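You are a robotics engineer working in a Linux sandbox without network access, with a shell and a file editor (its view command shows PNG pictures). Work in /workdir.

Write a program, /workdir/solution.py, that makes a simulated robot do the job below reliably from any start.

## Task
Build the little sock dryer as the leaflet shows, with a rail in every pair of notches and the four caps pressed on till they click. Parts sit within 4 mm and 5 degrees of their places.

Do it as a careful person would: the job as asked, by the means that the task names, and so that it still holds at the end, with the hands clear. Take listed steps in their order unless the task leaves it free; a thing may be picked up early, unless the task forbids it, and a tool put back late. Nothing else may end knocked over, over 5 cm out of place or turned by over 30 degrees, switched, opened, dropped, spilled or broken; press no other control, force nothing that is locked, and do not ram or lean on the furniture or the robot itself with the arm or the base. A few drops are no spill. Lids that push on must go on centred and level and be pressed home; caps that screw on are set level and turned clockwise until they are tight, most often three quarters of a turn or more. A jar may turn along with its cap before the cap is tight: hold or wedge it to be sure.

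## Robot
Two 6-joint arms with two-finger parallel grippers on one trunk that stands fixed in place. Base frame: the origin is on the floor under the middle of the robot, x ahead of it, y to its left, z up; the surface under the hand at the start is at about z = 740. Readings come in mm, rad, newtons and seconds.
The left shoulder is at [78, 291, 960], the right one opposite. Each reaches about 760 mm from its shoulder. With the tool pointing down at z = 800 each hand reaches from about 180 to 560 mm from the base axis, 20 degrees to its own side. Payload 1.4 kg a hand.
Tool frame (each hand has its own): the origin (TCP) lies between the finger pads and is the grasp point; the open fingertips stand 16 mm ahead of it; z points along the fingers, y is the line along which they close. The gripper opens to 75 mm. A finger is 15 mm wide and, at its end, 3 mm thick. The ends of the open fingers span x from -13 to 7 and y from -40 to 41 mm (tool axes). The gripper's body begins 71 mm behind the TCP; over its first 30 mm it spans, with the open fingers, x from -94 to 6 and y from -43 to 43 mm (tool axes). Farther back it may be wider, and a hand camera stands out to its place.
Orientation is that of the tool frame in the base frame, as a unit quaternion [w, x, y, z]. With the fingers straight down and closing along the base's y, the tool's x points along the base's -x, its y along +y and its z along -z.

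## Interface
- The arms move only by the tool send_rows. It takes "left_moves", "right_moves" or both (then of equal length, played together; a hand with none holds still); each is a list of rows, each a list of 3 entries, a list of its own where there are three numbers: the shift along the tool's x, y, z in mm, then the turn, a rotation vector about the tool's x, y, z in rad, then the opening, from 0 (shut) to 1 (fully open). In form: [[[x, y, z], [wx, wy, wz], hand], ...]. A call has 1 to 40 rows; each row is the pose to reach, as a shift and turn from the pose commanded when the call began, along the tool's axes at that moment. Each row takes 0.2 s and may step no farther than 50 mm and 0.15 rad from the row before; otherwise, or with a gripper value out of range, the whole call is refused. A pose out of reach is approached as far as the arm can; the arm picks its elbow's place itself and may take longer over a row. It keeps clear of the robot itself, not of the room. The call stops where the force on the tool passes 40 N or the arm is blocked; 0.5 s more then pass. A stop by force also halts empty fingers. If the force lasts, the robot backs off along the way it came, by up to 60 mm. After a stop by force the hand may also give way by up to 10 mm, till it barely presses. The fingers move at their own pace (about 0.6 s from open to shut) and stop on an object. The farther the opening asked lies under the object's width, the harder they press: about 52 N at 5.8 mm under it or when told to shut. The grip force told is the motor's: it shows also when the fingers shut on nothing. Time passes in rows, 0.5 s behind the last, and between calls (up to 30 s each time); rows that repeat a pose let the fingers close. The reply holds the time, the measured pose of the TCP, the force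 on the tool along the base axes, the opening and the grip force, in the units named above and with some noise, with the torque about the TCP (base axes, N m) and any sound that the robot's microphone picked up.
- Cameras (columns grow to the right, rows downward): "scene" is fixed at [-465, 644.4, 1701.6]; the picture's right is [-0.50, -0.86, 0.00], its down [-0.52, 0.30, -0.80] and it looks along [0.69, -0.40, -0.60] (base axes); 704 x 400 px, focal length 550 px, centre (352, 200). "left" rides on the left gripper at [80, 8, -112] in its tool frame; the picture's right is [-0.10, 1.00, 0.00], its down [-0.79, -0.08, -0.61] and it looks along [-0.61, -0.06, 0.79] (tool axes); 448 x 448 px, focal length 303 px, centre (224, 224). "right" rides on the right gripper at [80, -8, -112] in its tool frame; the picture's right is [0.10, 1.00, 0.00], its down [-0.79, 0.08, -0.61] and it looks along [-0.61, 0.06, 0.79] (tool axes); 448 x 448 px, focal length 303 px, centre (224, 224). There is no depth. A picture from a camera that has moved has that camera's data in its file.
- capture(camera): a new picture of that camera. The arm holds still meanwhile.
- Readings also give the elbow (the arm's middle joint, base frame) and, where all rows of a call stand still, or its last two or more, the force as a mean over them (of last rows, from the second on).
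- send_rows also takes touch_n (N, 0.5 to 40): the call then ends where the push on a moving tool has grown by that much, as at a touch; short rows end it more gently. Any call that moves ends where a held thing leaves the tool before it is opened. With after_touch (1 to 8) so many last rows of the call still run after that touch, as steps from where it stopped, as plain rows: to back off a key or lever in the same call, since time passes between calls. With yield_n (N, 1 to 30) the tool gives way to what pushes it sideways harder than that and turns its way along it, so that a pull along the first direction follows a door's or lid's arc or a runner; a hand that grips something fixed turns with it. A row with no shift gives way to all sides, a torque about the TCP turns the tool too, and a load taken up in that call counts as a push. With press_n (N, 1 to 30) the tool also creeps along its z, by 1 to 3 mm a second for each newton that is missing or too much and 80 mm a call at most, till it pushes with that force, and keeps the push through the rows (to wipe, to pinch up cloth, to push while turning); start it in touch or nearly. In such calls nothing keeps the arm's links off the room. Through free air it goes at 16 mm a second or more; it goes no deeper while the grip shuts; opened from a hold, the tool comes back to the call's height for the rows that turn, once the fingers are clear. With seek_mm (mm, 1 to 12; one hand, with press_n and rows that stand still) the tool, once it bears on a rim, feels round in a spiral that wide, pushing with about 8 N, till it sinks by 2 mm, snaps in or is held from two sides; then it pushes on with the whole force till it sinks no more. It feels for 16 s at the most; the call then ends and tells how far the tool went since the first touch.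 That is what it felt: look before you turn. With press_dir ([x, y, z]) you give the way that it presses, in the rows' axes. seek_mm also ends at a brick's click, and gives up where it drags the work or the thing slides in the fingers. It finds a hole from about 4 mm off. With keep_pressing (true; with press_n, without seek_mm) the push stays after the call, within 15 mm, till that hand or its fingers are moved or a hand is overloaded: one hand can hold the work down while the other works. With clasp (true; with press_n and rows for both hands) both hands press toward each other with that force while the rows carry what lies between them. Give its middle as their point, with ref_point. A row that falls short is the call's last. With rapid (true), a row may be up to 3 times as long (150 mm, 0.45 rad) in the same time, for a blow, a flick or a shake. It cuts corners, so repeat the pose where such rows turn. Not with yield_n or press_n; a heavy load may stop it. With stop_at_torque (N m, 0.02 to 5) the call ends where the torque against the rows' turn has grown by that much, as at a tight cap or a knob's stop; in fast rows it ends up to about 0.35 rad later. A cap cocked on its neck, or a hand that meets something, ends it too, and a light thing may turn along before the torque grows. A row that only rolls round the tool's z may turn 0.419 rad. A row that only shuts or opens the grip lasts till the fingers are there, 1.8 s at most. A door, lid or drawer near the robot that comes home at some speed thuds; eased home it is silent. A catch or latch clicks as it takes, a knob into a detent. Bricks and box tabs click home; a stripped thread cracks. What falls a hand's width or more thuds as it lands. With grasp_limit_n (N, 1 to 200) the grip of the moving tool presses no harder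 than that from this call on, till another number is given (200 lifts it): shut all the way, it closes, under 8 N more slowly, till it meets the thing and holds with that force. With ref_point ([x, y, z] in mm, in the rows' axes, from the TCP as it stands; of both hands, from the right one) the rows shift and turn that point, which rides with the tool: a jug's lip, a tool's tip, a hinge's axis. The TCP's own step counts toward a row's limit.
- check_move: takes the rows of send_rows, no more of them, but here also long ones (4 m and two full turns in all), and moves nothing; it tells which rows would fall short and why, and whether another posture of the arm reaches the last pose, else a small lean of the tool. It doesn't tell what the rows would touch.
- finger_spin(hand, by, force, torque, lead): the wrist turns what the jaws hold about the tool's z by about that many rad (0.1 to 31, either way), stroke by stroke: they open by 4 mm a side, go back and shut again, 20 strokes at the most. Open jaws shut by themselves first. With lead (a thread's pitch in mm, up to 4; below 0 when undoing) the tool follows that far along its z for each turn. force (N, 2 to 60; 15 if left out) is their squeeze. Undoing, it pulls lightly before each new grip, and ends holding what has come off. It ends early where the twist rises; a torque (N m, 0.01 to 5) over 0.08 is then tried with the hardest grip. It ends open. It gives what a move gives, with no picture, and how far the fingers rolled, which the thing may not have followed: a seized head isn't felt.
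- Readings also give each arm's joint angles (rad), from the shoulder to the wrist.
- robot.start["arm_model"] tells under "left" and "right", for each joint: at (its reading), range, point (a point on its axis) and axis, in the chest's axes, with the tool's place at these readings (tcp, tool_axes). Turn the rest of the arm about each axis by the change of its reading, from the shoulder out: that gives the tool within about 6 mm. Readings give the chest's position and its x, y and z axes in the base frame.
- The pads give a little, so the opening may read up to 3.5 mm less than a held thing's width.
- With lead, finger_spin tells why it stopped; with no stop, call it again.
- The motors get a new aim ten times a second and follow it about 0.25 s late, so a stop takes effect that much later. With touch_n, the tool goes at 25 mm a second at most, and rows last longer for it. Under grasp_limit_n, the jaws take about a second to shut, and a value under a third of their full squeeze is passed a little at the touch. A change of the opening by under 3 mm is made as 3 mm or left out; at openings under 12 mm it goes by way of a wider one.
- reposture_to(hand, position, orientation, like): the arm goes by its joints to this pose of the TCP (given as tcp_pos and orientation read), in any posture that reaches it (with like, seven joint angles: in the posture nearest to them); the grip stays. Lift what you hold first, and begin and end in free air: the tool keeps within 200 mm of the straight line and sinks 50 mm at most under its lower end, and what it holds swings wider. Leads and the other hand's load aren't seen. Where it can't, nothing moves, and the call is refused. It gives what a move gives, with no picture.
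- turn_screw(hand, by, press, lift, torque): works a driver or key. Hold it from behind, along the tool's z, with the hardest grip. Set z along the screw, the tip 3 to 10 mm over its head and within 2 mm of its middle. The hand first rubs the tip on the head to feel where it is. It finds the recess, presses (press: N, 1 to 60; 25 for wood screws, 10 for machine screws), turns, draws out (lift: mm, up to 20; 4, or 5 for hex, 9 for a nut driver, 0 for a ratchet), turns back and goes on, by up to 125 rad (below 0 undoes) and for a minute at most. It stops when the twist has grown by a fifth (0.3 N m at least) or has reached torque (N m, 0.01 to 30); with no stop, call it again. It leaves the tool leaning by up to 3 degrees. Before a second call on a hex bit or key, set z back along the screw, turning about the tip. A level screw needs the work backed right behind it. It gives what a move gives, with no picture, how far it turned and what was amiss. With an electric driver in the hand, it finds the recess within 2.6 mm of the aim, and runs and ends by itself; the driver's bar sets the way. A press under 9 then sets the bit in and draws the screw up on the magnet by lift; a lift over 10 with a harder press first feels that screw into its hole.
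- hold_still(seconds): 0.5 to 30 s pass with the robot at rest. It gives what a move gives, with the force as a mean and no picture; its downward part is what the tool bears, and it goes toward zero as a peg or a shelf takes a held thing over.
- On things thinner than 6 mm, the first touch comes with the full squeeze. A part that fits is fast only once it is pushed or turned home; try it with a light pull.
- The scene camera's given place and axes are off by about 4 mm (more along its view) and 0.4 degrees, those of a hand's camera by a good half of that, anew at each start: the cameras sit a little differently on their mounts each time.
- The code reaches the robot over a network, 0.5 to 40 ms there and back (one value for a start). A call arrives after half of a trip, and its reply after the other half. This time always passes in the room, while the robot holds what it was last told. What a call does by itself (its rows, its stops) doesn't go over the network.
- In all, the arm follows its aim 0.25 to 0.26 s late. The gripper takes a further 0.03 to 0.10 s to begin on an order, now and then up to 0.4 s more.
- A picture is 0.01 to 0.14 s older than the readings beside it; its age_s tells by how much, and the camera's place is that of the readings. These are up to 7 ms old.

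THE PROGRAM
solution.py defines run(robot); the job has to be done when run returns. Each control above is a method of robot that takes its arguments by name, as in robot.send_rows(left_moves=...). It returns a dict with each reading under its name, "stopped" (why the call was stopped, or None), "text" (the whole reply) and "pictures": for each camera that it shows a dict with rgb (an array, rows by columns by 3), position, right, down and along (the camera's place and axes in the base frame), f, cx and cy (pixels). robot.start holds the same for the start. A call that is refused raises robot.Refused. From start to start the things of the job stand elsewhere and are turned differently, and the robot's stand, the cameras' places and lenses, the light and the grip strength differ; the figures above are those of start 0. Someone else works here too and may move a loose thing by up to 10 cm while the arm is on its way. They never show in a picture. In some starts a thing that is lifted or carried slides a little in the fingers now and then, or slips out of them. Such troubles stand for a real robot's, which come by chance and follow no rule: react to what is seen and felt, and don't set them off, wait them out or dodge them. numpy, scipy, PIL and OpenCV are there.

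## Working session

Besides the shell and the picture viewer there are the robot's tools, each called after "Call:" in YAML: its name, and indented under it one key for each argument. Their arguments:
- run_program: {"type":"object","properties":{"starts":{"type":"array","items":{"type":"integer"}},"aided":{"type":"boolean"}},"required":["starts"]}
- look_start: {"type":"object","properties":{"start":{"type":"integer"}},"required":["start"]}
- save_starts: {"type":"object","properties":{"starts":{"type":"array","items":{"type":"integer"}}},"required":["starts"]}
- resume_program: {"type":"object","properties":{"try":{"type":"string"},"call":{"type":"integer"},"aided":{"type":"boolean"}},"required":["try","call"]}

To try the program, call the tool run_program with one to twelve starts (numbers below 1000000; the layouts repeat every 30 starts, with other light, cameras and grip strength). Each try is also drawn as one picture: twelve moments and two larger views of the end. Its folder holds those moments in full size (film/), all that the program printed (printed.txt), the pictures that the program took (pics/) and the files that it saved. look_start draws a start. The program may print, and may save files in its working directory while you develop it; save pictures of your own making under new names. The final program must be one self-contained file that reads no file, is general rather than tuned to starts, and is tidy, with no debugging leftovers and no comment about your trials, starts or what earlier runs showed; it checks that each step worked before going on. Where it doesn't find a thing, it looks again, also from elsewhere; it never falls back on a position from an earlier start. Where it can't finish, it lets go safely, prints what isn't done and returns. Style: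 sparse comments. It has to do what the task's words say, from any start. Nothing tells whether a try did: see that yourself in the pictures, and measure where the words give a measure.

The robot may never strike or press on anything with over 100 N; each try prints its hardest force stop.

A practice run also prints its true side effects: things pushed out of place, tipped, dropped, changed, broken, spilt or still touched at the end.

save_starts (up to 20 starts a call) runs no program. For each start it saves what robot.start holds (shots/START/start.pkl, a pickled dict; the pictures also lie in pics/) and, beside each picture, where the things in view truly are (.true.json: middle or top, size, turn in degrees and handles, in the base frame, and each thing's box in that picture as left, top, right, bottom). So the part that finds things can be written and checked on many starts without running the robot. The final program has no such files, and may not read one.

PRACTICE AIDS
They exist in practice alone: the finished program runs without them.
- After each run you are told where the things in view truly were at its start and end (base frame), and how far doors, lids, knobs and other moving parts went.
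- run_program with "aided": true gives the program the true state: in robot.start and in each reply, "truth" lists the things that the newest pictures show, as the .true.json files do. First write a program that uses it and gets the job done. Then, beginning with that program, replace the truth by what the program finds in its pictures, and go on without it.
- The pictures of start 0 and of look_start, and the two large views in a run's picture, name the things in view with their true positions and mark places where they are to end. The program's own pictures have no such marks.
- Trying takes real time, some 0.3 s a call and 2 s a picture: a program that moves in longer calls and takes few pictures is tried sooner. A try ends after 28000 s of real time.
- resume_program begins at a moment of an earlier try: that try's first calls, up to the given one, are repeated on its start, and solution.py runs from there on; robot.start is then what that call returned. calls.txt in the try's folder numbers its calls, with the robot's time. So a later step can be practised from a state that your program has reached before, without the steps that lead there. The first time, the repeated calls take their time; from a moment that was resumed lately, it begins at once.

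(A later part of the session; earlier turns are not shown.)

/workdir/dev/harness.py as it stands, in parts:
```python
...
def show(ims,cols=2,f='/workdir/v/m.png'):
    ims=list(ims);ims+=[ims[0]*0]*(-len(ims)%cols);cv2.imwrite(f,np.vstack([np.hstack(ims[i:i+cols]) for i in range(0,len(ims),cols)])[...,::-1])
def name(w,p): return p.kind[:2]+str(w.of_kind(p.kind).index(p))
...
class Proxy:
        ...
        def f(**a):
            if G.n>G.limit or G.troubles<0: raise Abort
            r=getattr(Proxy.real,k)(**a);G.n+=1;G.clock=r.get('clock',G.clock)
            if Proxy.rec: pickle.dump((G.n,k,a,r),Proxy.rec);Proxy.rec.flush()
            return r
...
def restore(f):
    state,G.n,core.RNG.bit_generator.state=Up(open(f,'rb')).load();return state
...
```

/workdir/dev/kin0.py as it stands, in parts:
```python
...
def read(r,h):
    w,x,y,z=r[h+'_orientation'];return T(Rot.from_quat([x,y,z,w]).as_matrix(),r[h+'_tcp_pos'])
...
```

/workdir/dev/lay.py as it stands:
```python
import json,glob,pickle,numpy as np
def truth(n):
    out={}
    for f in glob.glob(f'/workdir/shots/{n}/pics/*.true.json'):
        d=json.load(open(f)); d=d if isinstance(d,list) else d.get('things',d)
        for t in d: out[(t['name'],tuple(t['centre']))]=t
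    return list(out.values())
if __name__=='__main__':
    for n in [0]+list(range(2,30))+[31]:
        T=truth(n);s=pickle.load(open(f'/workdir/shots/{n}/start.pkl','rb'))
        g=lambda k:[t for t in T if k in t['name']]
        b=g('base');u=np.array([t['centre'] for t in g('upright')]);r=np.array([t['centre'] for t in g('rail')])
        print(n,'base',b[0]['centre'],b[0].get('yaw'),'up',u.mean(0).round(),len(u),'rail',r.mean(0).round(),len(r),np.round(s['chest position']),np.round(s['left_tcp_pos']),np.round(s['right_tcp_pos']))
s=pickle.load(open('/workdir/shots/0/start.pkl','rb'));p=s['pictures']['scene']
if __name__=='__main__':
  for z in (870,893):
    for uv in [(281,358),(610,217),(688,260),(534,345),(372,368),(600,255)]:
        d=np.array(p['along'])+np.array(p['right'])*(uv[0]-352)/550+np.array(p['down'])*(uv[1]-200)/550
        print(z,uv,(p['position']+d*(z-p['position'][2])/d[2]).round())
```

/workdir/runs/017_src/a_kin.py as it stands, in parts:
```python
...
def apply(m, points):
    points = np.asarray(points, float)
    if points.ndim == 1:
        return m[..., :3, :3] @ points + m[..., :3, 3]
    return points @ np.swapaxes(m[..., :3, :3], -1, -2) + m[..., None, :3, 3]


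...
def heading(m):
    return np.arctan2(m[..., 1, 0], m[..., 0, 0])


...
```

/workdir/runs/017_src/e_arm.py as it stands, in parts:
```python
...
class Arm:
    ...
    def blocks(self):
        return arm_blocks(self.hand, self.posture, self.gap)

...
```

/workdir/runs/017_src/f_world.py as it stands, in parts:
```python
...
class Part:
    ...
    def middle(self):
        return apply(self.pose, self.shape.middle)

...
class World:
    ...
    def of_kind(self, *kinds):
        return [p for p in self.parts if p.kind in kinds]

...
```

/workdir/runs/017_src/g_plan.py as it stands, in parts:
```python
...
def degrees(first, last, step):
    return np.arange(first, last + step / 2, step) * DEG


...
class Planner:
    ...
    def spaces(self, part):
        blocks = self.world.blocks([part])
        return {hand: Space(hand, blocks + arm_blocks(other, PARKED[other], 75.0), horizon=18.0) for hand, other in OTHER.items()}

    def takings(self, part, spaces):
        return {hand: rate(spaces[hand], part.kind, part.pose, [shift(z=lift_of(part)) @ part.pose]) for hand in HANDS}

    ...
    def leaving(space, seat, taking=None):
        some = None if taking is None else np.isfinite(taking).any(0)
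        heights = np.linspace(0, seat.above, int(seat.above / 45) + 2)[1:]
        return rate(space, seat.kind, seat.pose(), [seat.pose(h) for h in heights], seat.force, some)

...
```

```bash
cd /workdir; cat src/a_kin.py src/b_space.py
```

```text
"""Builds the little sock dryer with two soft arms and their hand cameras. Units: mm, rad, N."""
import copy
from contextlib import contextmanager, suppress

import cv2
import numpy as np
from scipy.linalg import block_diag
from scipy.spatial.transform import Rotation

PI = np.pi
DEG = PI / 180
RNG = np.random.default_rng(1)
TABLE = 740.0


# ---------------------------------------------------------------- poses (4 x 4, stackable)

def shift(x=0.0, y=0.0, z=0.0):
    x, y, z = np.broadcast_arrays(x, y, z)
    m = np.zeros(x.shape + (4, 4)) + np.eye(4)
    m[..., 0, 3], m[..., 1, 3], m[..., 2, 3] = x, y, z
    return m


def shift_by(v):
    return shift(*np.moveaxis(np.asarray(v, float), -1, 0))


def rot(axis, angle):
    c, s = np.cos(angle), np.sin(angle)
    i, j = (axis + 1) % 3, (axis + 2) % 3
    m = np.zeros(np.shape(angle) + (4, 4)) + np.eye(4)
    m[..., i, i], m[..., i, j], m[..., j, i], m[..., j, j] = c, -s, s, c
    return m


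def inv(m):
    out = np.zeros(m.shape) + np.eye(4)
    out[..., :3, :3] = np.swapaxes(m[..., :3, :3], -1, -2)
    out[..., :3, 3] = -(out[..., :3, :3] @ m[..., :3, 3:])[..., 0]
    return out


def apply(m, points):
    points = np.asarray(points, float)
    if points.ndim == 1:
        return m[..., :3, :3] @ points + m[..., :3, 3]
    return points @ np.swapaxes(m[..., :3, :3], -1, -2) + m[..., None, :3, 3]


def twist(d):
    d = np.asarray(d, float)
    m = shift_by(d[..., :3])
    m[..., :3, :3] = Rotation.from_rotvec(d[..., 3:].reshape(-1, 3)).as_matrix().reshape(d.shape[:-1] + (3, 3))
    return m


def untwist(m):
    turn = Rotation.from_matrix(m[..., :3, :3].reshape(-1, 3, 3)).as_rotvec().reshape(m.shape[:-2] + (3,))
    return np.concatenate([m[..., :3, 3], turn], -1)


def between(start, end, count):
    step = untwist(inv(start) @ end)
    return start @ twist(np.linspace(0 * step, step, count + 1))


def adjoint(m):
    r = m[:3, :3]
    return np.block([[r, np.cross(m[:3, 3], r.T).T], [np.zeros((3, 3)), r]])


def norm(v):
    return np.linalg.norm(v, axis=-1)


def unit(v):
    return v / np.maximum(norm(v), 1e-9)[..., None]


def heading(m):
    return np.arctan2(m[..., 1, 0], m[..., 0, 0])


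def wrap(angle, period=2 * PI):
    return (angle + period / 2) % period - period / 2


# ---------------------------------------------------------------- arm kinematics

HANDS = ("left", "right")
OTHER = {"left": "right", "right": "left"}
SIDE = {"left": 1, "right": -1}
ROOT = {hand: np.array([60.0, 300.0 * SIDE[hand], 960.0]) for hand in HANDS}
LINKS = [shift(), shift(20), shift(z=264), shift(245, 0, 60), shift(z=-74), shift()]
AXES = [2, 1, 1, 1, 0, 2]
DOWN = rot(1, PI)
FLANGE = DOWN @ shift(44, 0, 166.3)
LOWEST = np.array([-2.5, -1.536, -1.536, -3.107, -1.536, -2.059])
HIGHEST = np.array([2.5, 2.059, 1.2, -0.035, 1.536, 2.059])
PARKED = {hand: np.array([0.45 * SIDE[hand], -0.45, 0.1, -0.3, 0, 0]) for hand in HANDS}


def frames(hand, q):
    """The six link frames and the tool frame."""
    frame, out = shift(*ROOT[hand]), []
    for j in range(6):
        frame = frame @ LINKS[j] @ rot(AXES[j], q[..., j])
        out.append(frame)
    return np.stack(out + [frame @ FLANGE], -3)


def fk(hand, q):
    return frames(hand, q)[..., 6, :, :]


def ik(hand, tool, margin=0.0):
    """Joint angles for tool poses; NaN where out of reach."""
    wrist = tool @ inv(FLANGE)
    w = wrist[..., :3, 3] - ROOT[hand]
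    yaw = np.arctan2(w[..., 1], w[..., 0])
    r = rot(2, -yaw) @ wrist
    pitch = wrap(np.arctan2(r[..., 0, 2], r[..., 2, 2]) + PI / 4) - PI / 4
    x = np.hypot(w[..., 0], w[..., 1]) - 20 + 74 * np.sin(pitch)
    z = w[..., 2] + 74 * np.cos(pitch)
    upper, fore = 264, np.hypot(245, 60)
    cos = (x * x + z * z - upper ** 2 - fore ** 2) / (2 * upper * fore)
    bend = np.arccos(np.clip(cos, -1, 1))
    shoulder = np.arctan2(x, z) - np.arctan2(fore * np.sin(bend), upper + fore * np.cos(bend))
    elbow = bend - np.arctan2(245, 60)
    q = np.stack([yaw, shoulder, elbow, pitch - shoulder - elbow,
                  np.arcsin(np.clip(-r[..., 1, 2], -1, 1)), np.arctan2(r[..., 1, 0], r[..., 1, 1])], -1)
    good = (np.abs(cos) < 1) & (bend > 4 * margin) & ((q > LOWEST + margin) & (q < HIGHEST - margin)).all(-1)
    return np.where(good[..., None], q, np.nan)


def jacobian(hand, q, point=None):
    f = frames(hand, q)
    axes = np.stack([f[..., j, :3, AXES[j]] for j in range(6)], -2)
    point = f[..., 6, :3, 3] if point is None else point
    lever = np.asarray(point)[..., None, :] - f[..., :6, :3, 3]
    return np.swapaxes(np.concatenate([np.cross(axes, lever), axes], -1), -1, -2)


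def reachable(q):
    return ~np.isnan(q).any(-1)
# ---------------------------------------------------------------- collisions and paths

def beads(start, end, radius, count):
    return np.c_[np.linspace(start, end, count), np.full(count, radius)]


class Cluster:
    """Balls (x, y, z, radius) that ride on one of the arm's frames."""

    def __init__(self, frame, *balls):
        self.frame = frame
        self.balls = np.vstack(balls).astype(float)
        self.points = np.c_[self.balls[:, :3], np.ones(len(self.balls))].T
        self.centre = (self.balls[:, :3].min(0) + self.balls[:, :3].max(0)) / 2
        self.radius = (norm(self.balls[:, :3] - self.centre) + self.balls[:, 3]).max()


# x, z and radius of the balls that fill one finger
FINGER = np.array([(4, 14, 2), (0, 14, 2), (-4, 14, 2), (4, 9, 2.3), (-2, 9, 2.3), (-8, 9, 2.3), (4, 3, 2.8), (-4, 3, 2.8),
                   (-12, 3, 2.8), (3, -5, 3.7), (-7, -5, 3.7), (-18, -5, 3.7), (2, -15, 5), (-11, -15, 5), (-24, -15, 5),
                   (0, -27, 7), (-17, -27, 7), (-35, -27, 7), (-2, -42, 9), (-21, -42, 9), (-40, -41, 9), (-56, -45, 8),
                   (-4, -59, 12), (-28, -59, 12), (-50, -59, 12), (-70, -58, 11), (-86, -61, 9)])


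def arm_clusters(hand):
    side = SIDE[hand]
    fingers = [Cluster(6, np.c_[FINGER[:, 0], s * FINGER[:, 2], FINGER[:, 1:]]) for s in (-1, 1)]
    body = Cluster(6, *[beads((-80, y, -84), (-8, y, -84), 19, 4) for y in (-29, 0, 29)])
    camera = Cluster(6, beads((-10, 0, -125), (70, 7 * side, -119), 7, 6), [84, 8 * side, -117, 19])
    wrist = Cluster(6, beads((-44, 0, -115), (-44, 0, -170), 31, 3))
    motors = Cluster(3, [0, 0, 0, 44], beads((45, 0, -30), (62, 0, -74), 38, 2))
    fore = Cluster(2, beads((60, 0, 55), (215, 0, 60), 36, 5), [0, 0, 0, 50])
    upper = Cluster(1, beads((0, 0, 50), (0, 0, 220), 42, 5))
    return fingers + [body, camera, wrist, motors, fore, upper]


def block(x0, x1, y0, y1, z0, z1, rounding=0.0):
    """A rounded box as (pose, half sizes of its core, rounding, whether it is round about its z)."""
    low, high = np.array([x0, y0, z0], float), np.array([x1, y1, z1], float)
    return shift_by((low + high) / 2), np.maximum((high - low) / 2 - rounding, 0), rounding, False


def stud(x, y, radius, z0, z1, rounding=0.5):
    return block(x - radius, x + radius, y - radius, y + radius, z0, z1, rounding)[:3] + (True,)


def moved(pose, blocks):
    return [(pose @ b[0],) + b[1:] for b in blocks]


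def padded(blocks, margin):
    return [(pose, half, rounding + margin, turned) for pose, half, rounding, turned in blocks]


def arm_blocks(hand, q, gap):
    f = frames(hand, q)
    camera = 8 * SIDE[hand]
    out = moved(f[1], [block(-42, 42, -42, 42, -42, 306, 42)]) + moved(f[2], [block(-45, 285, -40, 40, -20, 100, 36)])
    out += moved(f[3], [block(-35, 95, -40, 40, -110, 38, 33)])
    out += moved(f[6], [block(-75, -13, -31, 31, -200, -90, 30), block(-96, 8, -45, 45, -102, -66, 5),
                        block(-10, 103, camera - 19, camera + 19, -136, -98, 18)])
    for x0, z0, z1, thick in ((-13, 0, 16, 5), (-28, -15, 0, 9), (-55, -38, -15, 16), (-94, -66, -38, 24)):
        out += moved(f[6], [block(x0, 7, y, y + thick, z0, z1, 2) for y in (gap / 2, -gap / 2 - thick)])
    return out


ROBOT_BLOCKS = [block(-110, 175, -470, 470, 700, 884, 5), block(-110, -20, -45, 45, 800, 1800, 45)]
ROBOT_BLOCKS += [block(10, 110, y - 50, y + 50, 800, 1010, 50) for y in (-300, 300)]


class Space:
    """Clearance of one arm, and of what it holds, from a set of rounded boxes."""

    def __init__(self, hand, blocks, gap=75.0, load=None, horizon=40.0):
        self.hand, self.gap, self.load, self.horizon = hand, gap, load, horizon
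        self.clusters, self.ends = arm_clusters(hand), []
        poses, self.half, self.rounding, self.round = map(np.array, zip(*ROBOT_BLOCKS, *blocks))
        self.local, self.centres = inv(poses), poses[:, :3, 3]
        self.extent = (np.abs(poses[:, :3, :3]) @ self.half[..., None])[..., 0] + self.rounding[:, None]

    def distance(self, cluster, poses, first=0):
        if len(poses) > 500:
            return np.concatenate([self.distance(cluster, half, first) for half in np.array_split(poses, 2)])
        out = np.full(len(poses), self.horizon)
        if not len(poses):
            return out
        centres, reach = apply(poses, cluster.centre), cluster.radius + self.horizon
        apart = np.maximum(centres.min(0) - self.centres, self.centres - centres.max(0)) - self.extent
        near = first + np.flatnonzero(norm(np.maximum(apart[first:], 0)) < reach)
        beyond = np.maximum(np.abs(centres - self.centres[near, None]) - self.extent[near, None], 0)
        b, n = np.nonzero(np.einsum("bnk,bnk->bn", beyond, beyond) < reach ** 2)
        b = near[b]
        x, y, z = np.moveaxis(np.abs(self.local[b, :3] @ poses[n] @ cluster.points), 1, 0)
        half, turned = self.half[b].T[..., None], self.round[b, None]
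        x, y, z = np.where(turned, np.hypot(x, y), x) - half[0], np.where(turned, 0, y) - half[1], z - half[2]
        d = np.sqrt(np.maximum(x, 0) ** 2 + np.maximum(y, 0) ** 2 + np.maximum(z, 0) ** 2)
        d += np.minimum(np.maximum(np.maximum(x, y), z), 0) - cluster.balls[:, 3]
        np.minimum.at(out, n, d.min(1) - self.rounding[b])
        return out

    def finger_distance(self, tools, gap, first=0):
        return np.minimum(*[self.distance(c, tools @ shift(y=s * gap / 2), first) for c, s in zip(self.clusters, (-1, 1))])

    def clearances(self, q, gap=None):
        """Per configuration: the fingers', the rest of the arm's, and the load's clearance."""
        f = frames(self.hand, np.atleast_2d(q))
        fingers = self.finger_distance(f[:, 6], self.gap if gap is None else gap)
        rest = np.min([self.distance(c, f[:, c.frame], len(ROBOT_BLOCKS) * (c.frame < 3)) for c in self.clusters[2:]], 0)
        load = np.full(len(f), self.horizon)
        if self.load is not None:
            load = self.distance(self.load, f[:, 6])
            points = apply(f[:, 6], self.load.balls[::3, :3])
            for c in self.clusters[-3:]:
                apart = norm(points[:, :, None] - apply(f[:, c.frame], c.balls[:, :3])[:, None]) - c.balls[:, 3]
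                load = np.minimum(load, apart.min((1, 2)) - 10)
        return np.stack([fingers, rest, load], -1)

    def clearance(self, q):
        return self.clearances(q).min(-1)

    @staticmethod
    def stride(a, b):
        return np.abs(b - a) @ np.array([550, 550, 480, 330, 280, 170.0])

    def clear(self, line, need):
        """Which postures keep the clearance needed, which shrinks toward the two ends of the path."""
        ramps = [least + 0.12 * self.stride(end, line) for end, least in self.ends]
        return self.clearance(line) >= np.minimum(np.min(ramps, 0), need)

    def free(self, a, b, need):
        return self.clear(np.linspace(a, b, int(self.stride(a, b) / 22) + 2), need).all()

    def paced(self, path):
        """Rows along a path: short where it is narrow and at the end."""
        along = np.r_[0, np.cumsum([self.stride(a, b) + 1e-6 for a, b in zip(path, path[1:])])]
        def at(s):
            return np.stack([np.interp(s, along, joint) for joint in np.transpose(path)], -1)
        fine = np.linspace(0, along[-1], int(along[-1] / 10) + 2)
        pace = np.clip(2 * self.clearance(at(fine)) - 10, 12, 70)
        pace[-1] = 6
        pace = (pace + 0.4 * np.abs(fine - fine[:, None])).min(1)
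        rows = [0.0]
        while rows[-1] < along[-1]:
            rows.append(rows[-1] + np.interp(rows[-1], fine, pace))
        return at(rows[1:])

    def escape(self, q, need):
        """A short way from q to where the clearance is at least need, without getting closer to anything."""
        have = np.minimum(self.clearances(q)[0], need)
        if have.min() >= need:
            return [q]
        tool = fk(self.hand, q)
        ways = unit(np.vstack([[0, 0, 1], -tool[:3, 2], [0, 0, 1] - tool[:3, 2], RNG.normal(size=(30, 3)) + [0, 0, 0.7]]))
        steps = np.arange(1, 21) * 7.0
        best, best_score = [q], have.min() - 20
        for way in ways:
            line = ik(self.hand, shift_by(steps[:, None] * way) @ tool, 0.02)
            line = line[:np.argmin(np.r_[reachable(line), False])]
            if len(line):
                d = self.clearances(line)
                count = np.argmin(np.r_[(d >= np.minimum(have - 0.7, 8)).all(1), False])
                score = np.minimum(d[:count].min(1), need) - steps[:count] / 50
                if count and score.max() > best_score:
                    best, best_score = [q] + list(line[:score.argmax() + 1]), score.max()
            if best_score > need - 1.5:
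                break
        return best

    def path(self, start, goal, need=22.0):
        """Joint waypoints from start to goal, or None."""
        self.ends = [(q, self.clearance(q)[0] - 1) for q in (start, goal)]
        if self.free(start, goal, need):
            return [start, goal]
        out, back = self.escape(start, need), self.escape(goal, need)[::-1]
        self.ends = [(q, self.clearance(q)[0] - 1) for q in (out[-1], back[0])]
        for wanted in (need, 14):
            if middle := self.connect(out[-1], back[0], wanted):
                return out + middle[1:-1] + back
        return None

    def connect(self, start, goal, need):
        if self.free(start, goal, need):
            return [start, goal]
        trees = [([start], [-1]), ([goal], [-1])]
        for turn in range(500):
            centre = start + RNG.random() * (goal - start) + np.array([0, -0.35, -0.15, 0, 0, 0])
            aim = np.clip(centre + RNG.normal(size=6) * min(0.2 + turn / 150, 0.8), LOWEST + 0.08, HIGHEST - 0.08)
            for k in (turn % 2, 1 - turn % 2):
                nodes, parents = trees[k]
                near = int(np.argmin(self.stride(np.array(nodes), aim)))
                line = np.linspace(nodes[near], aim, int(self.stride(nodes[near], aim) / 22) + 2)
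                count = np.argmin(np.r_[self.clear(line, need), False])
                if count < min(3, len(line)):
                    break
                aim = line[count - 1]
                nodes.append(aim)
                parents.append(near)
                if k != turn % 2 and count == len(line):
                    return self.shorten(self.branch(*trees[0])[::-1] + self.branch(*trees[1])[1:], need)
        return None

    @staticmethod
    def branch(nodes, parents):
        out, k = [], len(nodes) - 1
        while k >= 0:
            out.append(nodes[k])
            k = parents[k]
        return out

    def shorten(self, path, need):
        for _ in range(25):
            if len(path) < 3:
                break
            i, j = np.sort(RNG.choice(len(path) - 1, 2, replace=False))
            a, b = (path[k] + RNG.choice([end, RNG.random()]) * (path[k + 1] - path[k]) for k, end in ((i, 0), (j, 1)))
            if self.free(a, b, need):
                path = path[:i + 1] + [a, b] + path[j + 1:]
                path = [p for k, p in enumerate(path) if k == 0 or np.abs(p - path[k - 1]).max() > 1e-6]
        return path
```

```bash
cd /workdir; cat dev/harness.py dev/devsol.py dev/build.py dev/lg dev/sub.py; cat dev/lib.py | head -70
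```

```text
"""dev harness: loads src/*.py as module 'core', logs, records replies, checkpoints"""
import os,sys,glob,pickle,time,types,re,traceback
os.environ.setdefault('OMP_NUM_THREADS','1');os.environ.setdefault('OPENBLAS_NUM_THREADS','1')
core=types.ModuleType('core');sys.modules['core']=core
for _f in sorted(glob.glob(os.environ.get('SRC','/workdir/src')+'/[a-y]_*.py')): exec(compile(open(_f).read(),_f,'exec'),core.__dict__)
from core import *
cv2.setNumThreads(1)
np.set_printoptions(precision=1,suppress=True,linewidth=190)
class Abort(BaseException): pass
class G: limit=1000;troubles=8;n=0;pic=0;out=sys.stdout;t0=time.time();clock=0;save=False
def dbg(*a):
    G.troubles-=a[0]=='TROUBLE'
    print('[%d]'%G.n,*[np.round(x,2) if isinstance(x,float) else x for x in a],file=G.out,flush=True)
def overlay(view,world,sc=2,things=None):
    im=cv2.resize(view.rgb,None,fx=sc,fy=sc,interpolation=cv2.INTER_CUBIC);things=things or world.scene()
    if things:
      for (m,sh),o in zip(things,view.outlines(things,things,500)):
        for p,s in zip((view.pixels(apply(inv(view.pose)@m,o.points))+.5)*sc-.5,o.silhouette): cv2.circle(im,(int(p[0]*4),int(p[1]*4)),3,(255,0,0) if s else (255,255,0),-1,cv2.LINE_AA,2)
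    return im
def show(ims,cols=2,f='/workdir/v/m.png'):
    ims=list(ims);ims+=[ims[0]*0]*(-len(ims)%cols);cv2.imwrite(f,np.vstack([np.hstack(ims[i:i+cols]) for i in range(0,len(ims),cols)])[...,::-1])
def name(w,p): return p.kind[:2]+str(w.of_kind(p.kind).index(p))
def dbg_view(w,arm,view):
    dbg('see',arm.hand[0],' '.join('%s:%.2f/%d'%(name(w,p),p.match,p.seen) for p in w.parts if p.match is not None))
    if G.save: cv2.imwrite('o%04d.jpg'%G.n,overlay(view,w)[...,::-1],[1,88])
def dbg_reply(r):
    if r.get('stopped'): dbg('STOPPED',r['stopped'])
    for k in r:
        if k not in('clock','stopped','text','pictures','stops so far') and not re.match('(left|right)(_| joints allow)|chest',k): dbg('REPLY',k,r[k])
def dbg_fits(fits):
    for pose,share,length,p in fits: core.dbg('guess',p.kind,'%.2f/%d'%(share,length),apply(pose,p.shape.middle),pose[2,:3],'yaw %.0f'%(heading(pose)/DEG))
core.dbg_fits=dbg_fits
def dbg_move(W,m):
    a=m.part.pose@m.from_twin@m.grip;b=m.seat.pose()@m.to_twin@m.grip;ti=lambda x:np.degrees(np.arccos(-x[2,2]))
    dbg('MOVE',m.hand,name(W,m.part),'RELAY' if isinstance(m.seat,Spot) else '','cost %.1f w %.0f tilt %.0f>%.0f'%(m.cost,m.width,ti(a),ti(b)),'at',(m.to_twin@m.grip)[:3,3],'to',m.seat.pose()[:3,3])
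core.dbg_move=dbg_move;core.dbg_check=lambda *a:checkpoint(*a)
core.dbg,core.dbg_view,core.dbg_reply=dbg,dbg_view,dbg_reply
class Proxy:
    real=None;rec=None
    def __getstate__(s): return {'x':1}
    def __getattr__(s,k):
        if k.startswith('__'): raise AttributeError(k)
        if k in('start','Refused'): return getattr(Proxy.real,k)
        def f(**a):
            if G.n>G.limit or G.troubles<0: raise Abort
            r=getattr(Proxy.real,k)(**a);G.n+=1;G.clock=r.get('clock',G.clock)
            if Proxy.rec: pickle.dump((G.n,k,a,r),Proxy.rec);Proxy.rec.flush()
            return r
        return f
class Pk(pickle.Pickler):
    def persistent_id(s,o):
        if isinstance(o,Shape):
            for k,v in SHAPES.items():
                if v is o: return k
class Up(pickle.Unpickler):
    def persistent_load(s,k): return SHAPES[k]
def checkpoint(state,tag=''):
    dbg('CHECKPOINT',tag,'clock %.0f real %.0f cpu %.0f'%(G.clock,time.time()-G.t0,time.process_time()))
    if G.save: Pk(open('ck%04d.pkl'%G.n,'wb')).dump((state,G.n,core.RNG.bit_generator.state))
def restore(f):
    state,G.n,core.RNG.bit_generator.state=Up(open(f,'rb')).load();return state
def begin(robot):
    Proxy.real=robot;Proxy.rec=open('rec.pkl','wb');pickle.dump((0,'start',{},robot.start),Proxy.rec);G.out=open('log.txt','w');G.save=True
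    return Proxy(),int(re.search(r'start(\d+)',os.getcwd()).group(1))
_picture=World.picture
def _snap(self,arm):
    view=_picture(self,arm)
    if G.snap and G.B is not None: Pk(open(G.snap+'/s%04d.pkl'%G.n,'wb')).dump((G.B,arm.hand,view.rgb,view.f,view.centre))
    return view
World.picture=_snap;G.snap=None;G.B=None
def snap(run,start,n):
    '''builder as it was just after picture n was taken, the arm and the view'''
    B,hand,rgb,f,c=Up(open('/workdir/runs/%03d_start%d/s%04d.pkl'%(run,start,n),'rb')).load();arm=B.world.arms[hand];G.n=n
    if not hasattr(B.world,'site'): B.world.site=B.world.board.pose if B.world.board.known else None
    view=View(dict(right=(1,0,0),down=(0,1,0),along=(0,0,1),position=(0,0,0),f=f,cx=c[0]+.5,cy=c[1]+.5,rgb=rgb));view.arm,view.state=arm,(arm.q,arm.slack,arm.gap)
    return B,arm,B.world.aim(view)
def snaps(run,start): return sorted(int(f[-8:-4]) for f in glob.glob('/workdir/runs/%03d_start%d/s[0-9]*.pkl'%(run,start)))
def records(d):
    out=[];f=open(d+'/rec.pkl','rb')
    try:
        while 1: out.append(pickle.load(f))
    except EOFError: return out
exec(open('/workdir/dev/seed.py').read())

def _misfit(self,part):
    h=self.height(part);pose=inv(self.pose(h))@part.pose;o=apply(pose,self.keys.mean(0))-self.keys.mean(0)
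    return np.array([o[0],o[1],h,wrap(heading(pose),PI)*(len(self.keys)==2)/DEG,-np.arcsin(pose[2,0])/DEG,np.arcsin(pose[2,1])/DEG*(self.kind!='rail')])
Seat.misfit=_misfit
exec(open('/workdir/dev/lib.py').read())
def run(robot):
    robot,n=begin(robot)
    try:
        B=Builder(robot);G.B=B;G.snap='.';G.limit=1150;G.troubles=9
        try: B.build()
        except Trouble as t: dbg('END trouble',t)
        B.finish();checkpoint(B,'END')
    except BaseException: traceback.print_exc(file=G.out);traceback.print_exc(limit=-2)
# joins src into one self-contained file without the dbg statements
import glob,re,ast,sys
parts=[open(f).read().rstrip('\n')+'\n' for f in sorted(glob.glob('/workdir/src/[a-y]_*.py'))]
lines=[l for l in '\n\n'.join(parts).split('\n') if not re.match(r'\s*dbg\w*\(',l)]
src='\n'.join(lines)
ast.parse(src);assert 'dbg' not in src
open(sys.argv[1] if len(sys.argv)>1 else '/workdir/solution.py','w').write(src);print(len(lines),'lines, longest',max(map(len,lines)))
#!/bin/sh
# lg RUN START [from to] : overview or detail of a log
f=$(ls -d /workdir/runs/$1_start$2*/ | head -1)log.txt
if [ -z "$3" ]; then grep -E "MOVE|TROUBLE|FORCED|STOPPED|REPLY|STUCK|DROPPED|END|BAD|Error|NOTE" $f | cut -c1-${W:-130}
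else awk -v a=$3 -v b=$4 '{n=substr($1,2)+0} n>=a&&n<=b' $f | grep -v -E "${X:-^$}" | sed 's/  */ /g' | cut -c1-${W:-130}; fi
def sub(f,a,b,n=1):
    f='/workdir/src/'+f if '/' not in f else f
    s=open(f).read();assert a in s,(f,a);open(f,'w').write(s.replace(a,b) if n==0 else s.replace(a,b,n))
def cut(f,a,b,new):
    """replace from a up to (not including) b"""
    f='/workdir/src/'+f if '/' not in f else f
    s=open(f).read();i=s.index(a);j=len(s) if b is None else s.index(b,i+1);open(f,'w').write(s[:i]+new+s[j:])
import sys;sys.path.insert(0,'/workdir/dev')
from harness import *
```

```bash
cd /workdir; for s in 10 3; do echo "== $s"; W=150 dev/lg 017 $s | awk '/ca[0-9]|TROUBLE|END|STOP|NOTE/' | tail -32; done
```

```text
== 10
[35] TROUBLE the base was not gripped
[207] NOTE far from command [   6.4   93.7 -203.7   98.5   12.2   12.7]
[403] NOTE audit [4, 4, 4, 4, 4] [0.7 0.5 0.6 1.  0.8]
[466] TROUBLE the narrow is not where it was
[526] MOVE right ca0 RELAY cost 23.9 w 17 tilt 10>6 at [ 0.7 -0.2 21.3] to [ 327.3 -258.2  742.1]
[548] MOVE right ca0 RELAY cost 21.5 w 17 tilt 9>5 at [-4.2  0.  20.4] to [ 458.3 -319.4  753.1]
[570] MOVE right ca0 RELAY cost 22.3 w 17 tilt 10>8 at [ 0.6  0.4 21.3] to [ 457.9 -317.2  753.1]
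[594] MOVE right ca1 RELAY cost 22.4 w 17 tilt 20>14 at [-0.8  0.8 21.3] to [ 415.  -439.7  742.1]
[616] MOVE right ca0 RELAY cost 22.9 w 17 tilt 30>18 at [-2.5 -1.4 20.9] to [ 543.3 -215.6  753.1]
[640] MOVE right ca1 RELAY cost 21.8 w 17 tilt 0>15 at [-2.2  1.3 21. ] to [ 446.  -322.4  753.1]
[661] MOVE right ca0 RELAY cost 21.9 w 17 tilt 10>6 at [-4.1  1.1 20.4] to [ 345.5 -275.   742.1]
[683] MOVE right ca1 RELAY cost 22.1 w 17 tilt 0>15 at [-2.2 -1.3 21. ] to [ 418.9 -287.2  753.1]
[705] MOVE right ca0 RELAY cost 22.0 w 17 tilt 0>15 at [-2.2  1.3 21. ] to [ 425.9 -220.9  753.1]
[727] MOVE right ca1 RELAY cost 21.7 w 17 tilt 10>6 at [ 0.7 -0.2 21.3] to [ 332.9 -226.4  742.1]
[748] MOVE left ca1 RELAY cost 22.4 w 17 tilt 29>16 at [-6.9  1.9 18.4] to [325.8 244.4 742.1]
[771] MOVE right ca0 RELAY cost 21.6 w 17 tilt 10>6 at [-4.1  1.1 20.4] to [ 474.3 -201.8  753.1]
[786] END trouble the cap could not be put in its place
[788] CHECKPOINT END clock 1976 real 2781 cpu 491
== 3
[381] NOTE audit [4, 4, 4, 4, 4] [0.9 1.3 1.4 1.3 0.9]
[480] MOVE left ca2  cost 12.0 w 17 tilt 39>40 at [-5.9 -5.9 19.1] to [517.1  94.6 989.6]
[504] MOVE left ca3  cost 11.6 w 17 tilt 41>40 at [-4.2 -7.2 17.1] to [293.7 225.8 989.5]
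[504] TROUBLE the left arm cannot reach its goal
[504] MOVE right ca0 RELAY cost 12.5 w 17 tilt 0>0 at [ 0.6 -2.4 21. ] to [ 302.3 -146.3  751. ]
[527] MOVE left ca0  cost 3.1 w 17 tilt 20>20 at [-5.8  0.  19.5] to [294.9 227.6 989.5]
[551] MOVE left ca3  cost 19.8 w 17 tilt 40>40 at [-5.9  5.9 17.1] to [486.8  44.2 989.9]
[551] TROUBLE the left arm cannot reach its goal
[551] MOVE left ca3  cost 24.8 w 17 tilt 40>40 at [-5.9  5.9 17.1] to [486.8  44.2 989.9]
[551] TROUBLE the left arm cannot reach its goal
[551] MOVE left ca3  cost 29.8 w 17 tilt 40>40 at [-5.9  5.9 17.1] to [486.8  44.2 989.9]
[551] TROUBLE the left arm cannot reach its goal
[551] MOVE right ca3 RELAY cost 29.4 w 17 tilt 30>18 at [-2.5 -1.4 20.9] to [228.1   5.5 742.1]
[573] MOVE left ca3 RELAY cost 26.1 w 17 tilt 19>7 at [-1.  -0.3 21.3] to [ 288.4 -138.5  753.1]
[595] MOVE left ca3  cost 24.2 w 17 tilt 30>30 at [-7.2  0.  20.4] to [487.5  43.9 989.9]
[620] TROUBLE no way was found to bring the cap to its place
[620] TROUBLE no way was found to bring the cap to its place
[620] TROUBLE no way was found to bring the cap to its place
[620] TROUBLE no way was found to bring the cap to its place
[620] TROUBLE no way was found to bring the cap to its place
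[620] TROUBLE no way was found to bring the cap to its place
[620] TROUBLE no way was found to bring the cap to its place
[620] TROUBLE no way was found to bring the cap to its place
[620] TROUBLE no way was found to bring the cap to its place
[620] TROUBLE no way was found to bring the cap to its place
[620] TROUBLE no way was found to bring the cap to its place
[620] TROUBLE no way was found to bring the cap to its place
[620] END trouble the cap could not be put in its place
    B.finish();checkpoint(B,'END')
```

```bash
cd /workdir; cat src/c_shapes.py | sed -n 1,200p | grep -n -E "^[A-Z_, ]+ = |^def |^class " | cut -c1-190; ls runs/017_start3 | grep -E "^ck" | tr '\n' ' '; echo; ls runs/017_start10 | grep -E "^ck" | tr '\n' ' '
```

```text
3:BLUE, WHITE, WOOD, DARK, BRIGHT = range(5)
4:ALONG_X = (2, 0, 1)
7:class Solid:
27:def ring(radius, z, centre=(0, 0), count=24):
33:def lathe(profile, colour, centre=(0, 0), axes=(0, 1, 2), count=24):
37:def box(x0, x1, y0, y1, z0, z1, colour):
41:def pillow(x, y, half_x, half_y, z0, z1, r, colour):
50:class Shape:
80:FOOT_X, SOCKET_Y = 130.0, 29.0
81:SOCKET_TOP, SOCKET_FLOOR = 39.9, 8.0
82:UPRIGHT_LENGTH = 251.0
83:SHOULDER = {"wide": 115.0, "narrow": 215.0}
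84:ARM_HALF = {"wide": 109.0, "narrow": 74.0}
85:NOTCHES = {"wide": (-95, -60, 0, 60, 95), "narrow": (-60, 0, 60)}
86:ARM_HEIGHT, NOTCH_FLOOR = 26.0, 13.2
87:CAP_HEIGHT, CAP_RADIUS, CAP_DEPTH = 19.0, 8.4, 9.5
88:BOARD_TOP, BOARD_UPRIGHTS, BOARD_ARMS = 11.0, (-105, -35, 35, 105), {"wide": (152, 195), "narrow": (66, 109)}
89:TRAY_RAILS, TRAY_RAIL_Z = 30.0 * np.arange(8) - 105, 31.0
92:def base_shape():
107:def upright_shape():
117:def arm_shape(kind):
135:def rail_shape():
142:def cap_shape():
147:def border(x0, x1, y0, y1):
152:def board_shape():
164:def tray_shape():
170:def hand_shape(gap):
181:def fingertips_shape():
187:def block_shape(blocks):
195:SHAPES = {"base": base_shape(), "upright": upright_shape(), "wide": arm_shape("wide"), "narrow": arm_shape("narrow"),
ck0056.pkl ck0093.pkl ck0126.pkl ck0151.pkl ck0183.pkl ck0221.pkl ck0252.pkl ck0274.pkl ck0297.pkl ck0325.pkl ck0347.pkl ck0381.pkl ck0413.pkl ck0450.pkl ck0504.pkl ck0551.pkl ck0620.pkl 
ck0075.pkl ck0100.pkl ck0127.pkl ck0152.pkl ck0174.pkl ck0237.pkl ck0270.pkl ck0299.pkl ck0328.pkl ck0351.pkl ck0374.pkl ck0403.pkl ck0463.pkl ck0500.pkl ck0788.pkl 
```

```bash
cd /workdir; cat dev/p2.py; cat dev/seed.py; cat dev/plot.py | head -40; cat dev/fake.py | head -60
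```

```text
exec(open('/workdir/dev/lib.py').read());exec(open('/workdir/dev/seed.py').read())
def desc(m,t):
    a=m.part.pose@m.from_twin@m.grip;b=m.seat.pose()@m.to_twin@m.grip;ti=lambda x:np.degrees(np.arccos(-x[2,2]))
    return '%s%s%s%.0f(w%.0f,%.0f>%.0f)'%(m.part.kind[0],m.hand[0].upper(),'~' if isinstance(m.seat,Spot) else '',m.cost,m.width,ti(a),ti(b))
for n in map(int,sys.argv[1:]):
    class Rb: start=pickle.load(open(f'/workdir/shots/{n}/start.pkl','rb'))
    W=World(Rb);seed(W,n);P=Planner(W);t=time.time();out=[]
    for k in range(2):
        m=P.building_site()
        if m: out.append(desc(m,t));W.base.put(None,m.seat.pose(),0)
    out.append('base %s %.0f |'%(W.base.pose[:2,3].round(),heading(W.base.pose)/DEG))
    for seat in [s for st in leaflet(W.base) for s in st]:
        parts=[p for p in W.of_kind(seat.kind) if p.seat is None]
        for k in range(4):
            m=P.plan(parts,seat)
            if m is None: break
            out.append(desc(m,t));m.part.put(None,m.seat.pose(),0)
            if m.seat is seat: break
        if m is None or m.seat is not seat: out.append('FAIL-'+seat.kind);seat.part=parts[0];parts[0].put(None,seat.pose(),0)
        else: seat.part=m.part
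        seat.part.seat=seat
    print(n,'%.0fs'%(time.time()-t),' '.join(out),flush=True)
sys.path.insert(0,'/workdir/dev')
from lay import truth
def seed(W,n,caps=True,sd=0):
    T=truth(31 if n%30==1 else n%30);g=lambda k:[t for t in T if k in t['name']];flat=lambda s,t:spread_about([0,0,0],[s,s,.1],[.02,.02,t])
    u=np.array([t['centre'] for t in g('upright')]);u=u[np.argsort(u[:,0])];yaw=np.arctan2(*(u[-1]-u[0])[1::-1]);c=u.mean(0)-[35*(len(u)==3),0,0]
    W.board.put(None,shift(c[0],c[1],TABLE)@rot(2,yaw),flat(4,1));b=g('base')[0];W.base.put(None,shift(*b['centre'][:2],TABLE)@rot(2,b['yaw']*DEG),flat(4,1))
    r=np.array([t['centre'] for t in g('rail')]).mean(0);W.tray.put(None,shift(r[0],r[1],TABLE)@rot(2,g('rail')[0]['yaw']*DEG),flat(4,1))
    W.site=W.board.pose;W.front_edge={8:445,15:495,29:445}.get(n%30,c[0])-245
    for p,x in zip(W.of_kind('upright'),BOARD_UPRIGHTS): p.put(W.board,shift(x,0,11),spread_about([0,0,15],.3,.4))
    for p,y in zip(W.of_kind('rail'),TRAY_RAILS): p.put(W.tray,shift(0,y,TRAY_RAIL_Z),spread_about([0,0,0],[2,.5,.5],.1))
    for kind,ys in(('wide',[195,152]),('narrow',[109,66])):
        ts=g(kind);ps=W.of_kind(kind)
        for p,t in zip(ps,ts):
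            m=shift(*t['centre'])@rot(2,t['yaw']*DEG+PI*(t['tilt']>87 and t['yaw']<0))@rot(0,PI/2*(t['tilt']>60))@shift(z=-13);p.put(None,m,spread_about([0,0,13],[4,4,2],[2,2,2]))
            l=(inv(W.board.pose)@m)[:3,3];ys=[y for y in ys if abs(y-l[1])+abs(l[0])>6]
        for p,y in zip(ps[len(ts):],ys): p.put(W.board,shift(0,y,11),spread_about([0,0,0],[1,1,.3],[.1,.1,.5]))
    if caps:
        rg=np.random.default_rng(n)
        for p,y in zip(W.of_kind('cap'),(20,80,140,200)): p.put(None,W.board.pose@shift(rg.uniform(-215,-180),y+rg.uniform(-15,15),0)@rot(2,rg.uniform(-3,3))@RESTS['cap'][rg.integers(3)],flat(2,2))
import numpy as np,cv2
def panel(series,w=300,h=190,title='',line=False):
    im=np.full((h,w,3),255,np.uint8);X=np.concatenate([np.ravel(s[0]) for s in series]);Y=np.concatenate([np.ravel(s[1]) for s in series])
    x0,x1,y0,y1=X.min(),X.max()+1e-9,Y.min(),Y.max()+1e-9
    f=lambda x,y:(int(8+(x-x0)/(x1-x0)*(w-16)),int(h-14-(y-y0)/(y1-y0)*(h-30)))
    if y0<0<y1: cv2.line(im,f(x0,0),f(x1,0),(200,200,200))
    if x0<0<x1: cv2.line(im,f(0,y0),f(0,y1),(200,200,200))
    for (xs,ys),c in zip(series,[(0,0,220),(220,0,0),(0,150,0),(0,140,220),(160,0,160),(120,120,0),(0,0,0)]):
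        p=[f(x,y) for x,y in zip(xs,ys)]
        for q in p: cv2.circle(im,q,2,c,-1)
        if line and p: cv2.polylines(im,[np.array(p)],False,c)
    cv2.putText(im,'%s y %.3g..%.3g'%(title,y0,y1),(2,11),0,.4,(0,0,0));cv2.putText(im,'x %.3g..%.3g'%(x0,x1),(2,h-3),0,.4,(0,0,0));cv2.rectangle(im,(0,0),(w-1,h-1),(150,150,150));return im
def save(rows,f='/workdir/v/m.png'): cv2.imwrite(f,np.vstack([np.hstack(r) for r in rows]))
# ideal stand-in robot with blank pictures, to catch plain errors before a real run
exec(open('/workdir/dev/lib.py').read())
class Fake:
    class Refused(Exception): pass
    def __init__(s,n):
        s.start=pickle.load(open(f'/workdir/shots/{n}/start.pkl','rb'));W=World(s);s.q={h:a.q for h,a in W.arms.items()};s.c=dict(s.q);s.m={h:a.mount for h,a in W.arms.items()};s.g={h:75 for h in HANDS}
    def reply(s):
        r={'stopped':None,'text':''}
        for h,q in s.q.items():
            T=fk(h,q);k=SIDE[h];r[h+'_tcp_pos']=T[:3,3];r[h+'_orientation']=np.roll(Rotation.from_matrix(T[:3,:3]).as_quat(),1);r[h+'_finger_gap']=s.g[h];r[h+'_contact_force']=[0,0,0]
            r[h+'_joint angles']=[-k*q[0],q[1],0,q[2]+PI/2,q[3]+PI/2,k*q[4]+PI/2,k*q[5]]
        return r
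    def reposture_to(s,hand,like=0,**k): s.c[hand]=s.q[hand];return s.reply()
    def send_rows(s,**k):
        for h in HANDS:
            T=fk(h,s.c[h])
            for r in k.get(h+'_moves',[]):
                s.c[h]=ik(h,T@twist(np.r_[r[0],r[1]]));s.q[h]=np.clip(s.q[h],s.c[h]-FRICTION_LAG,s.c[h]+FRICTION_LAG);s.g[h]=max(r[2]*75,11)
        return s.reply()
    def capture(s,camera):
        T=fk(camera,s.q[camera])@s.m[camera];p=dict(s.start['pictures'][camera]);p.update(rgb=p['rgb']*0+100,position=T[:3,3],right=T[:3,0],down=T[:3,1],along=T[:3,2]);return {'pictures':{camera:p}}
n=int(sys.argv[1]);os.makedirs(f'/tmp/start{n}',exist_ok=True);os.chdir(f'/tmp/start{n}');exec(open('/workdir/solution.py').read());run(Fake(n))
```

```bash
cd /workdir; cat > dev/top.py <<'E'
def top(W,extra=(),title=''):
    im=np.full((560,400,3),255,np.uint8);f=lambda p:np.c_[(p[:,0]-0)*.5,280-p[:,1]*.5].astype(int)
    for pose,half,r,_ in ROBOT_BLOCKS+W.blocks(table=False):
        c=np.array([(a,b,d) for a in(-1,1) for b in(-1,1) for d in(-1,1)])*(half+r);P=apply(pose,c);z=P[:,2].max()
        cv2.polylines(im,[cv2.convexHull(f(P))],True,(0,0,0) if z<800 else (0,0,255) if z<950 else (255,0,0))
    cv2.line(im,(int(W.front_edge/2),0),(int(W.front_edge/2),560),(0,160,0))
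    for p in W.of_kind('cap'):
        if p.known: cv2.putText(im,name(W,p)[2],tuple(f(p.middle[None])[0]+(4,4)),0,.5,(200,0,200))
    for e in extra: cv2.circle(im,tuple(f(np.array([e]))[0]),3,(0,160,0),-1)
    cv2.putText(im,title,(100,15),0,.5,(0,0,0));return im
E
cat > /tmp/a.py <<'E'
exec(open('/workdir/dev/lib.py').read());exec(open('/workdir/dev/top.py').read())
ims=[]
for s,ck in((10,500),(3,620)):
    B=restore(f'/workdir/runs/017_start{s}/ck{ck:04d}.pkl');W=B.world;P=B.planner
    ims.append(top(W,title=str(s)));print(s,W.base.pose[:3,3],heading(W.base.pose)/DEG,W.front_edge)
    for p in W.of_kind('cap'): print(name(W,p),p.known,p.seat is not None,p.middle,p.pose[:3,2],p.shunned.max())
    free=[p for p in W.of_kind('cap') if p.seat is None];sp=P.spaces(free[0])
    for seat in B.steps[4]:
        out=[]
        for h in HANDS:
            c=P.leaving(sp[h],seat);c2=c.min(0)+GRIPS['cap'].cost;k=c2.argmin();t=seat.pose()@GRIPS['cap'].twins[c[:,k].argmin()]@GRIPS['cap'].tools[k]
            out.append('%s n %d min %.1f tilt %.0f'%(h,np.isfinite(c).sum(),c2[k],np.degrees(np.arccos(-t[2,2]))))
        print(seat.pose()[:3,3],seat.part is not None,out)
    for p in free: print(name(W,p),{h:(np.isfinite(t).sum(),round(t.min(),1)) for h,t in P.takings(p,P.spaces(p)).items()})
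show(ims,2)
E
python3 /tmp/a.py
```

```text
10 [482.6 -13.7 739.9] 170.51395002455214 308.0
ca0 True False [ 395.8 -196.9  757.6] [ 0.  0. -1.] 0.0
ca1 True False [ 430.3 -272.4  757.6] [ 0.  0. -1.] 0.0
ca2 True False [ 353.3 -320.5  750.4] [-0.5 -0.5 -0.7] 0.0
ca3 True False [ 355.6 -185.4  746.6] [ 0.  0. -1.] 0.0
[616.3  -6.5 989.4] False ['left n 214 min 10.8 tilt 90', 'right n 181 min 11.2 tilt 70']
[606.3 -63.7 989.5] False ['left n 155 min 12.4 tilt 70', 'right n 299 min 9.7 tilt 50']
[359.5  36.6 989.4] False ['left n 664 min 3.5 tilt 20', 'right n 562 min 4.6 tilt 30']
[350.1 -20.6 989.5] False ['left n 600 min 4.4 tilt 30', 'right n 719 min 3.4 tilt 20']
ca0 {'left': (np.int64(0), np.float64(inf)), 'right': (np.int64(16), np.float64(1.0))}
ca1 {'left': (np.int64(0), np.float64(inf)), 'right': (np.int64(4), np.float64(3.5))}
ca2 {'left': (np.int64(0), np.float64(inf)), 'right': (np.int64(79), np.float64(0.0))}
ca3 {'left': (np.int64(4), np.float64(4.6)), 'right': (np.int64(2), np.float64(1.8))}
3 [390.3 134.9 740.1] -30.565656007473482 193.0
ca0 True True [293.8 225.9 999.1] [ 0. -0.  1.] 0.0
ca1 True False [ 213.3 -233.5  747.9] [ 1.  -0.2 -0.1] 0.0
ca2 True True [517.7  93.6 999.4] [ 0. -0.  1.] 0.0
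ca3 True True [487.5  43.8 999.4] [-0.  0.  1.] 20.0
[263.6 176.1 989.7] False ['left n 583 min 2.5 tilt 30', 'right n 467 min 6.7 tilt 40']
[293.1 225.8 989.6] True ['left n 609 min 2.3 tilt 20', 'right n 293 min 8.9 tilt 50']
[487.5  43.8 989.9] True ['left n 438 min 6.1 tilt 40', 'right n 422 min 7.7 tilt 40']
[517.3  93.7 989.8] True ['left n 404 min 6.2 tilt 40', 'right n 192 min 10.0 tilt 50']
ca1 {'left': (np.int64(0), np.float64(inf)), 'right': (np.int64(0), np.float64(inf))}
```

View /workdir/v/m.png

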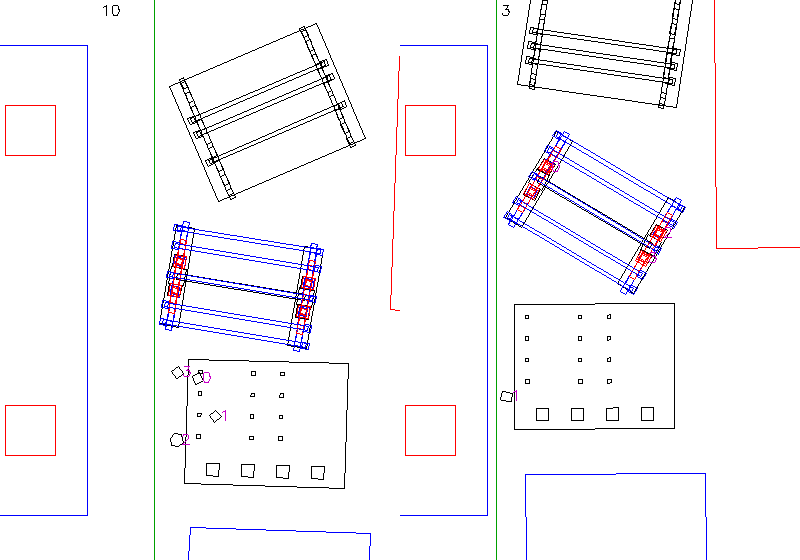

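```bash
cd /workdir; for s in 5 7 12 17; do echo "== $s"; W=125 dev/lg 017 $s | awk '/ ca[0-9]|cap|STOP|snap/' | sed 's/ at \[.*\] to / to /' | sed 's/  */ /g'; done
```

```text
== 5
[551] MOVE right ca0 cost 13.5 w 17 tilt 20>70 to [625.4 35.1 989.5]
[569] STOPPED stopped in row 7 (right hand): the arm was blocked; the commanded pose is now the measured one
[578] TROUBLE the cap is not home
[578] MOVE left ca0 cost 42.4 w 17 tilt 89>90 to [625.1 35.1 989.6]
[590] REPLY heard snap
[593] MOVE right ca3 cost 11.6 w 17 tilt 1>90 to [613.6 -22. 989.6]
[616] STOPPED stopped in row 10 (right hand): the arm was blocked; the commanded pose is now the measured one
[616] REPLY heard snap
[620] MOVE right ca2 cost 6.8 w 17 tilt 29>30 to [369.5 84.4 989.6]
[640] REPLY heard snap
[643] MOVE right ca1 cost 5.8 w 17 tilt 30>30 to [358.5 27.3 989.7]
[663] REPLY heard snap
== 7
[537] MOVE left ca1 cost 10.7 w 17 tilt 51>50 to [568.9 27.4 989.5]
[566] STOPPED stopped in row 7 (left hand): the arm was blocked; the commanded pose is now the measured one
[575] TROUBLE the cap is not home
[575] MOVE left ca1 cost 37.4 w 17 tilt 90>90 to [570.8 26.5 989.6]
[585] REPLY heard snap
[588] MOVE left ca3 cost 4.1 w 17 tilt 20>20 to [359.3 180.8 989.2]
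[609] REPLY heard snap
[612] MOVE right ca2 cost 9.8 w 17 tilt 40>40 to [534.9 -20.1 989.7]
[632] REPLY heard snap
[635] MOVE left ca0 cost 4.2 w 17 tilt 31>30 to [325.4 135.2 989.5]
[655] REPLY heard snap
== 12
[452] MOVE left ca1 cost 4.0 w 17 tilt 20>20 to [391.1 228.5 989.5]
[475] REPLY heard snap
[478] MOVE left ca3 cost 10.1 w 17 tilt 50>50 to [548.7 21.1 989.5]
[497] STOPPED stopped in row 10 (left hand): the arm was blocked; the commanded pose is now the measured one
[497] REPLY heard snap
[501] MOVE left ca0 cost 5.9 w 17 tilt 50>50 to [345.3 192.8 989.3]
[526] REPLY heard snap
[529] MOVE right ca2 cost 19.8 w 17 tilt 39>100 to [501.8 -13. 989.6]
[550] STOPPED stopped in row 5 (right hand): the arm was blocked (hand on something outside); the commanded pose is now the m
[559] TROUBLE the cap is not home
[559] MOVE right ca2 cost 28.6 w 17 tilt 40>40 to [503.2 -13.5 989.6]
[573] REPLY heard snap
== 17
[533] MOVE left ca0 cost 7.7 w 17 tilt 41>40 to [540.8 131.4 989.3]
[555] REPLY heard snap
[558] MOVE left ca3 cost 3.1 w 17 tilt 20>20 to [312.7 256.5 989.1]
[578] REPLY heard snap
[581] MOVE left ca2 cost 11.0 w 17 tilt 30>30 to [512.6 80.6 989.6]
[602] REPLY heard snap
[605] MOVE left ca1 RELAY cost 24.3 w 17 tilt 30>40 to [ 372.7 -102.9 765.5]
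[627] MOVE right ca1 cost 10.6 w 17 tilt 10>80 to [284.8 207.2 989.3]
[660] TROUBLE the cap is not home
[660] MOVE left ca1 cost 9.3 w 17 tilt 11>10 to [284.7 205.8 989.3]
[670] REPLY heard snap
```

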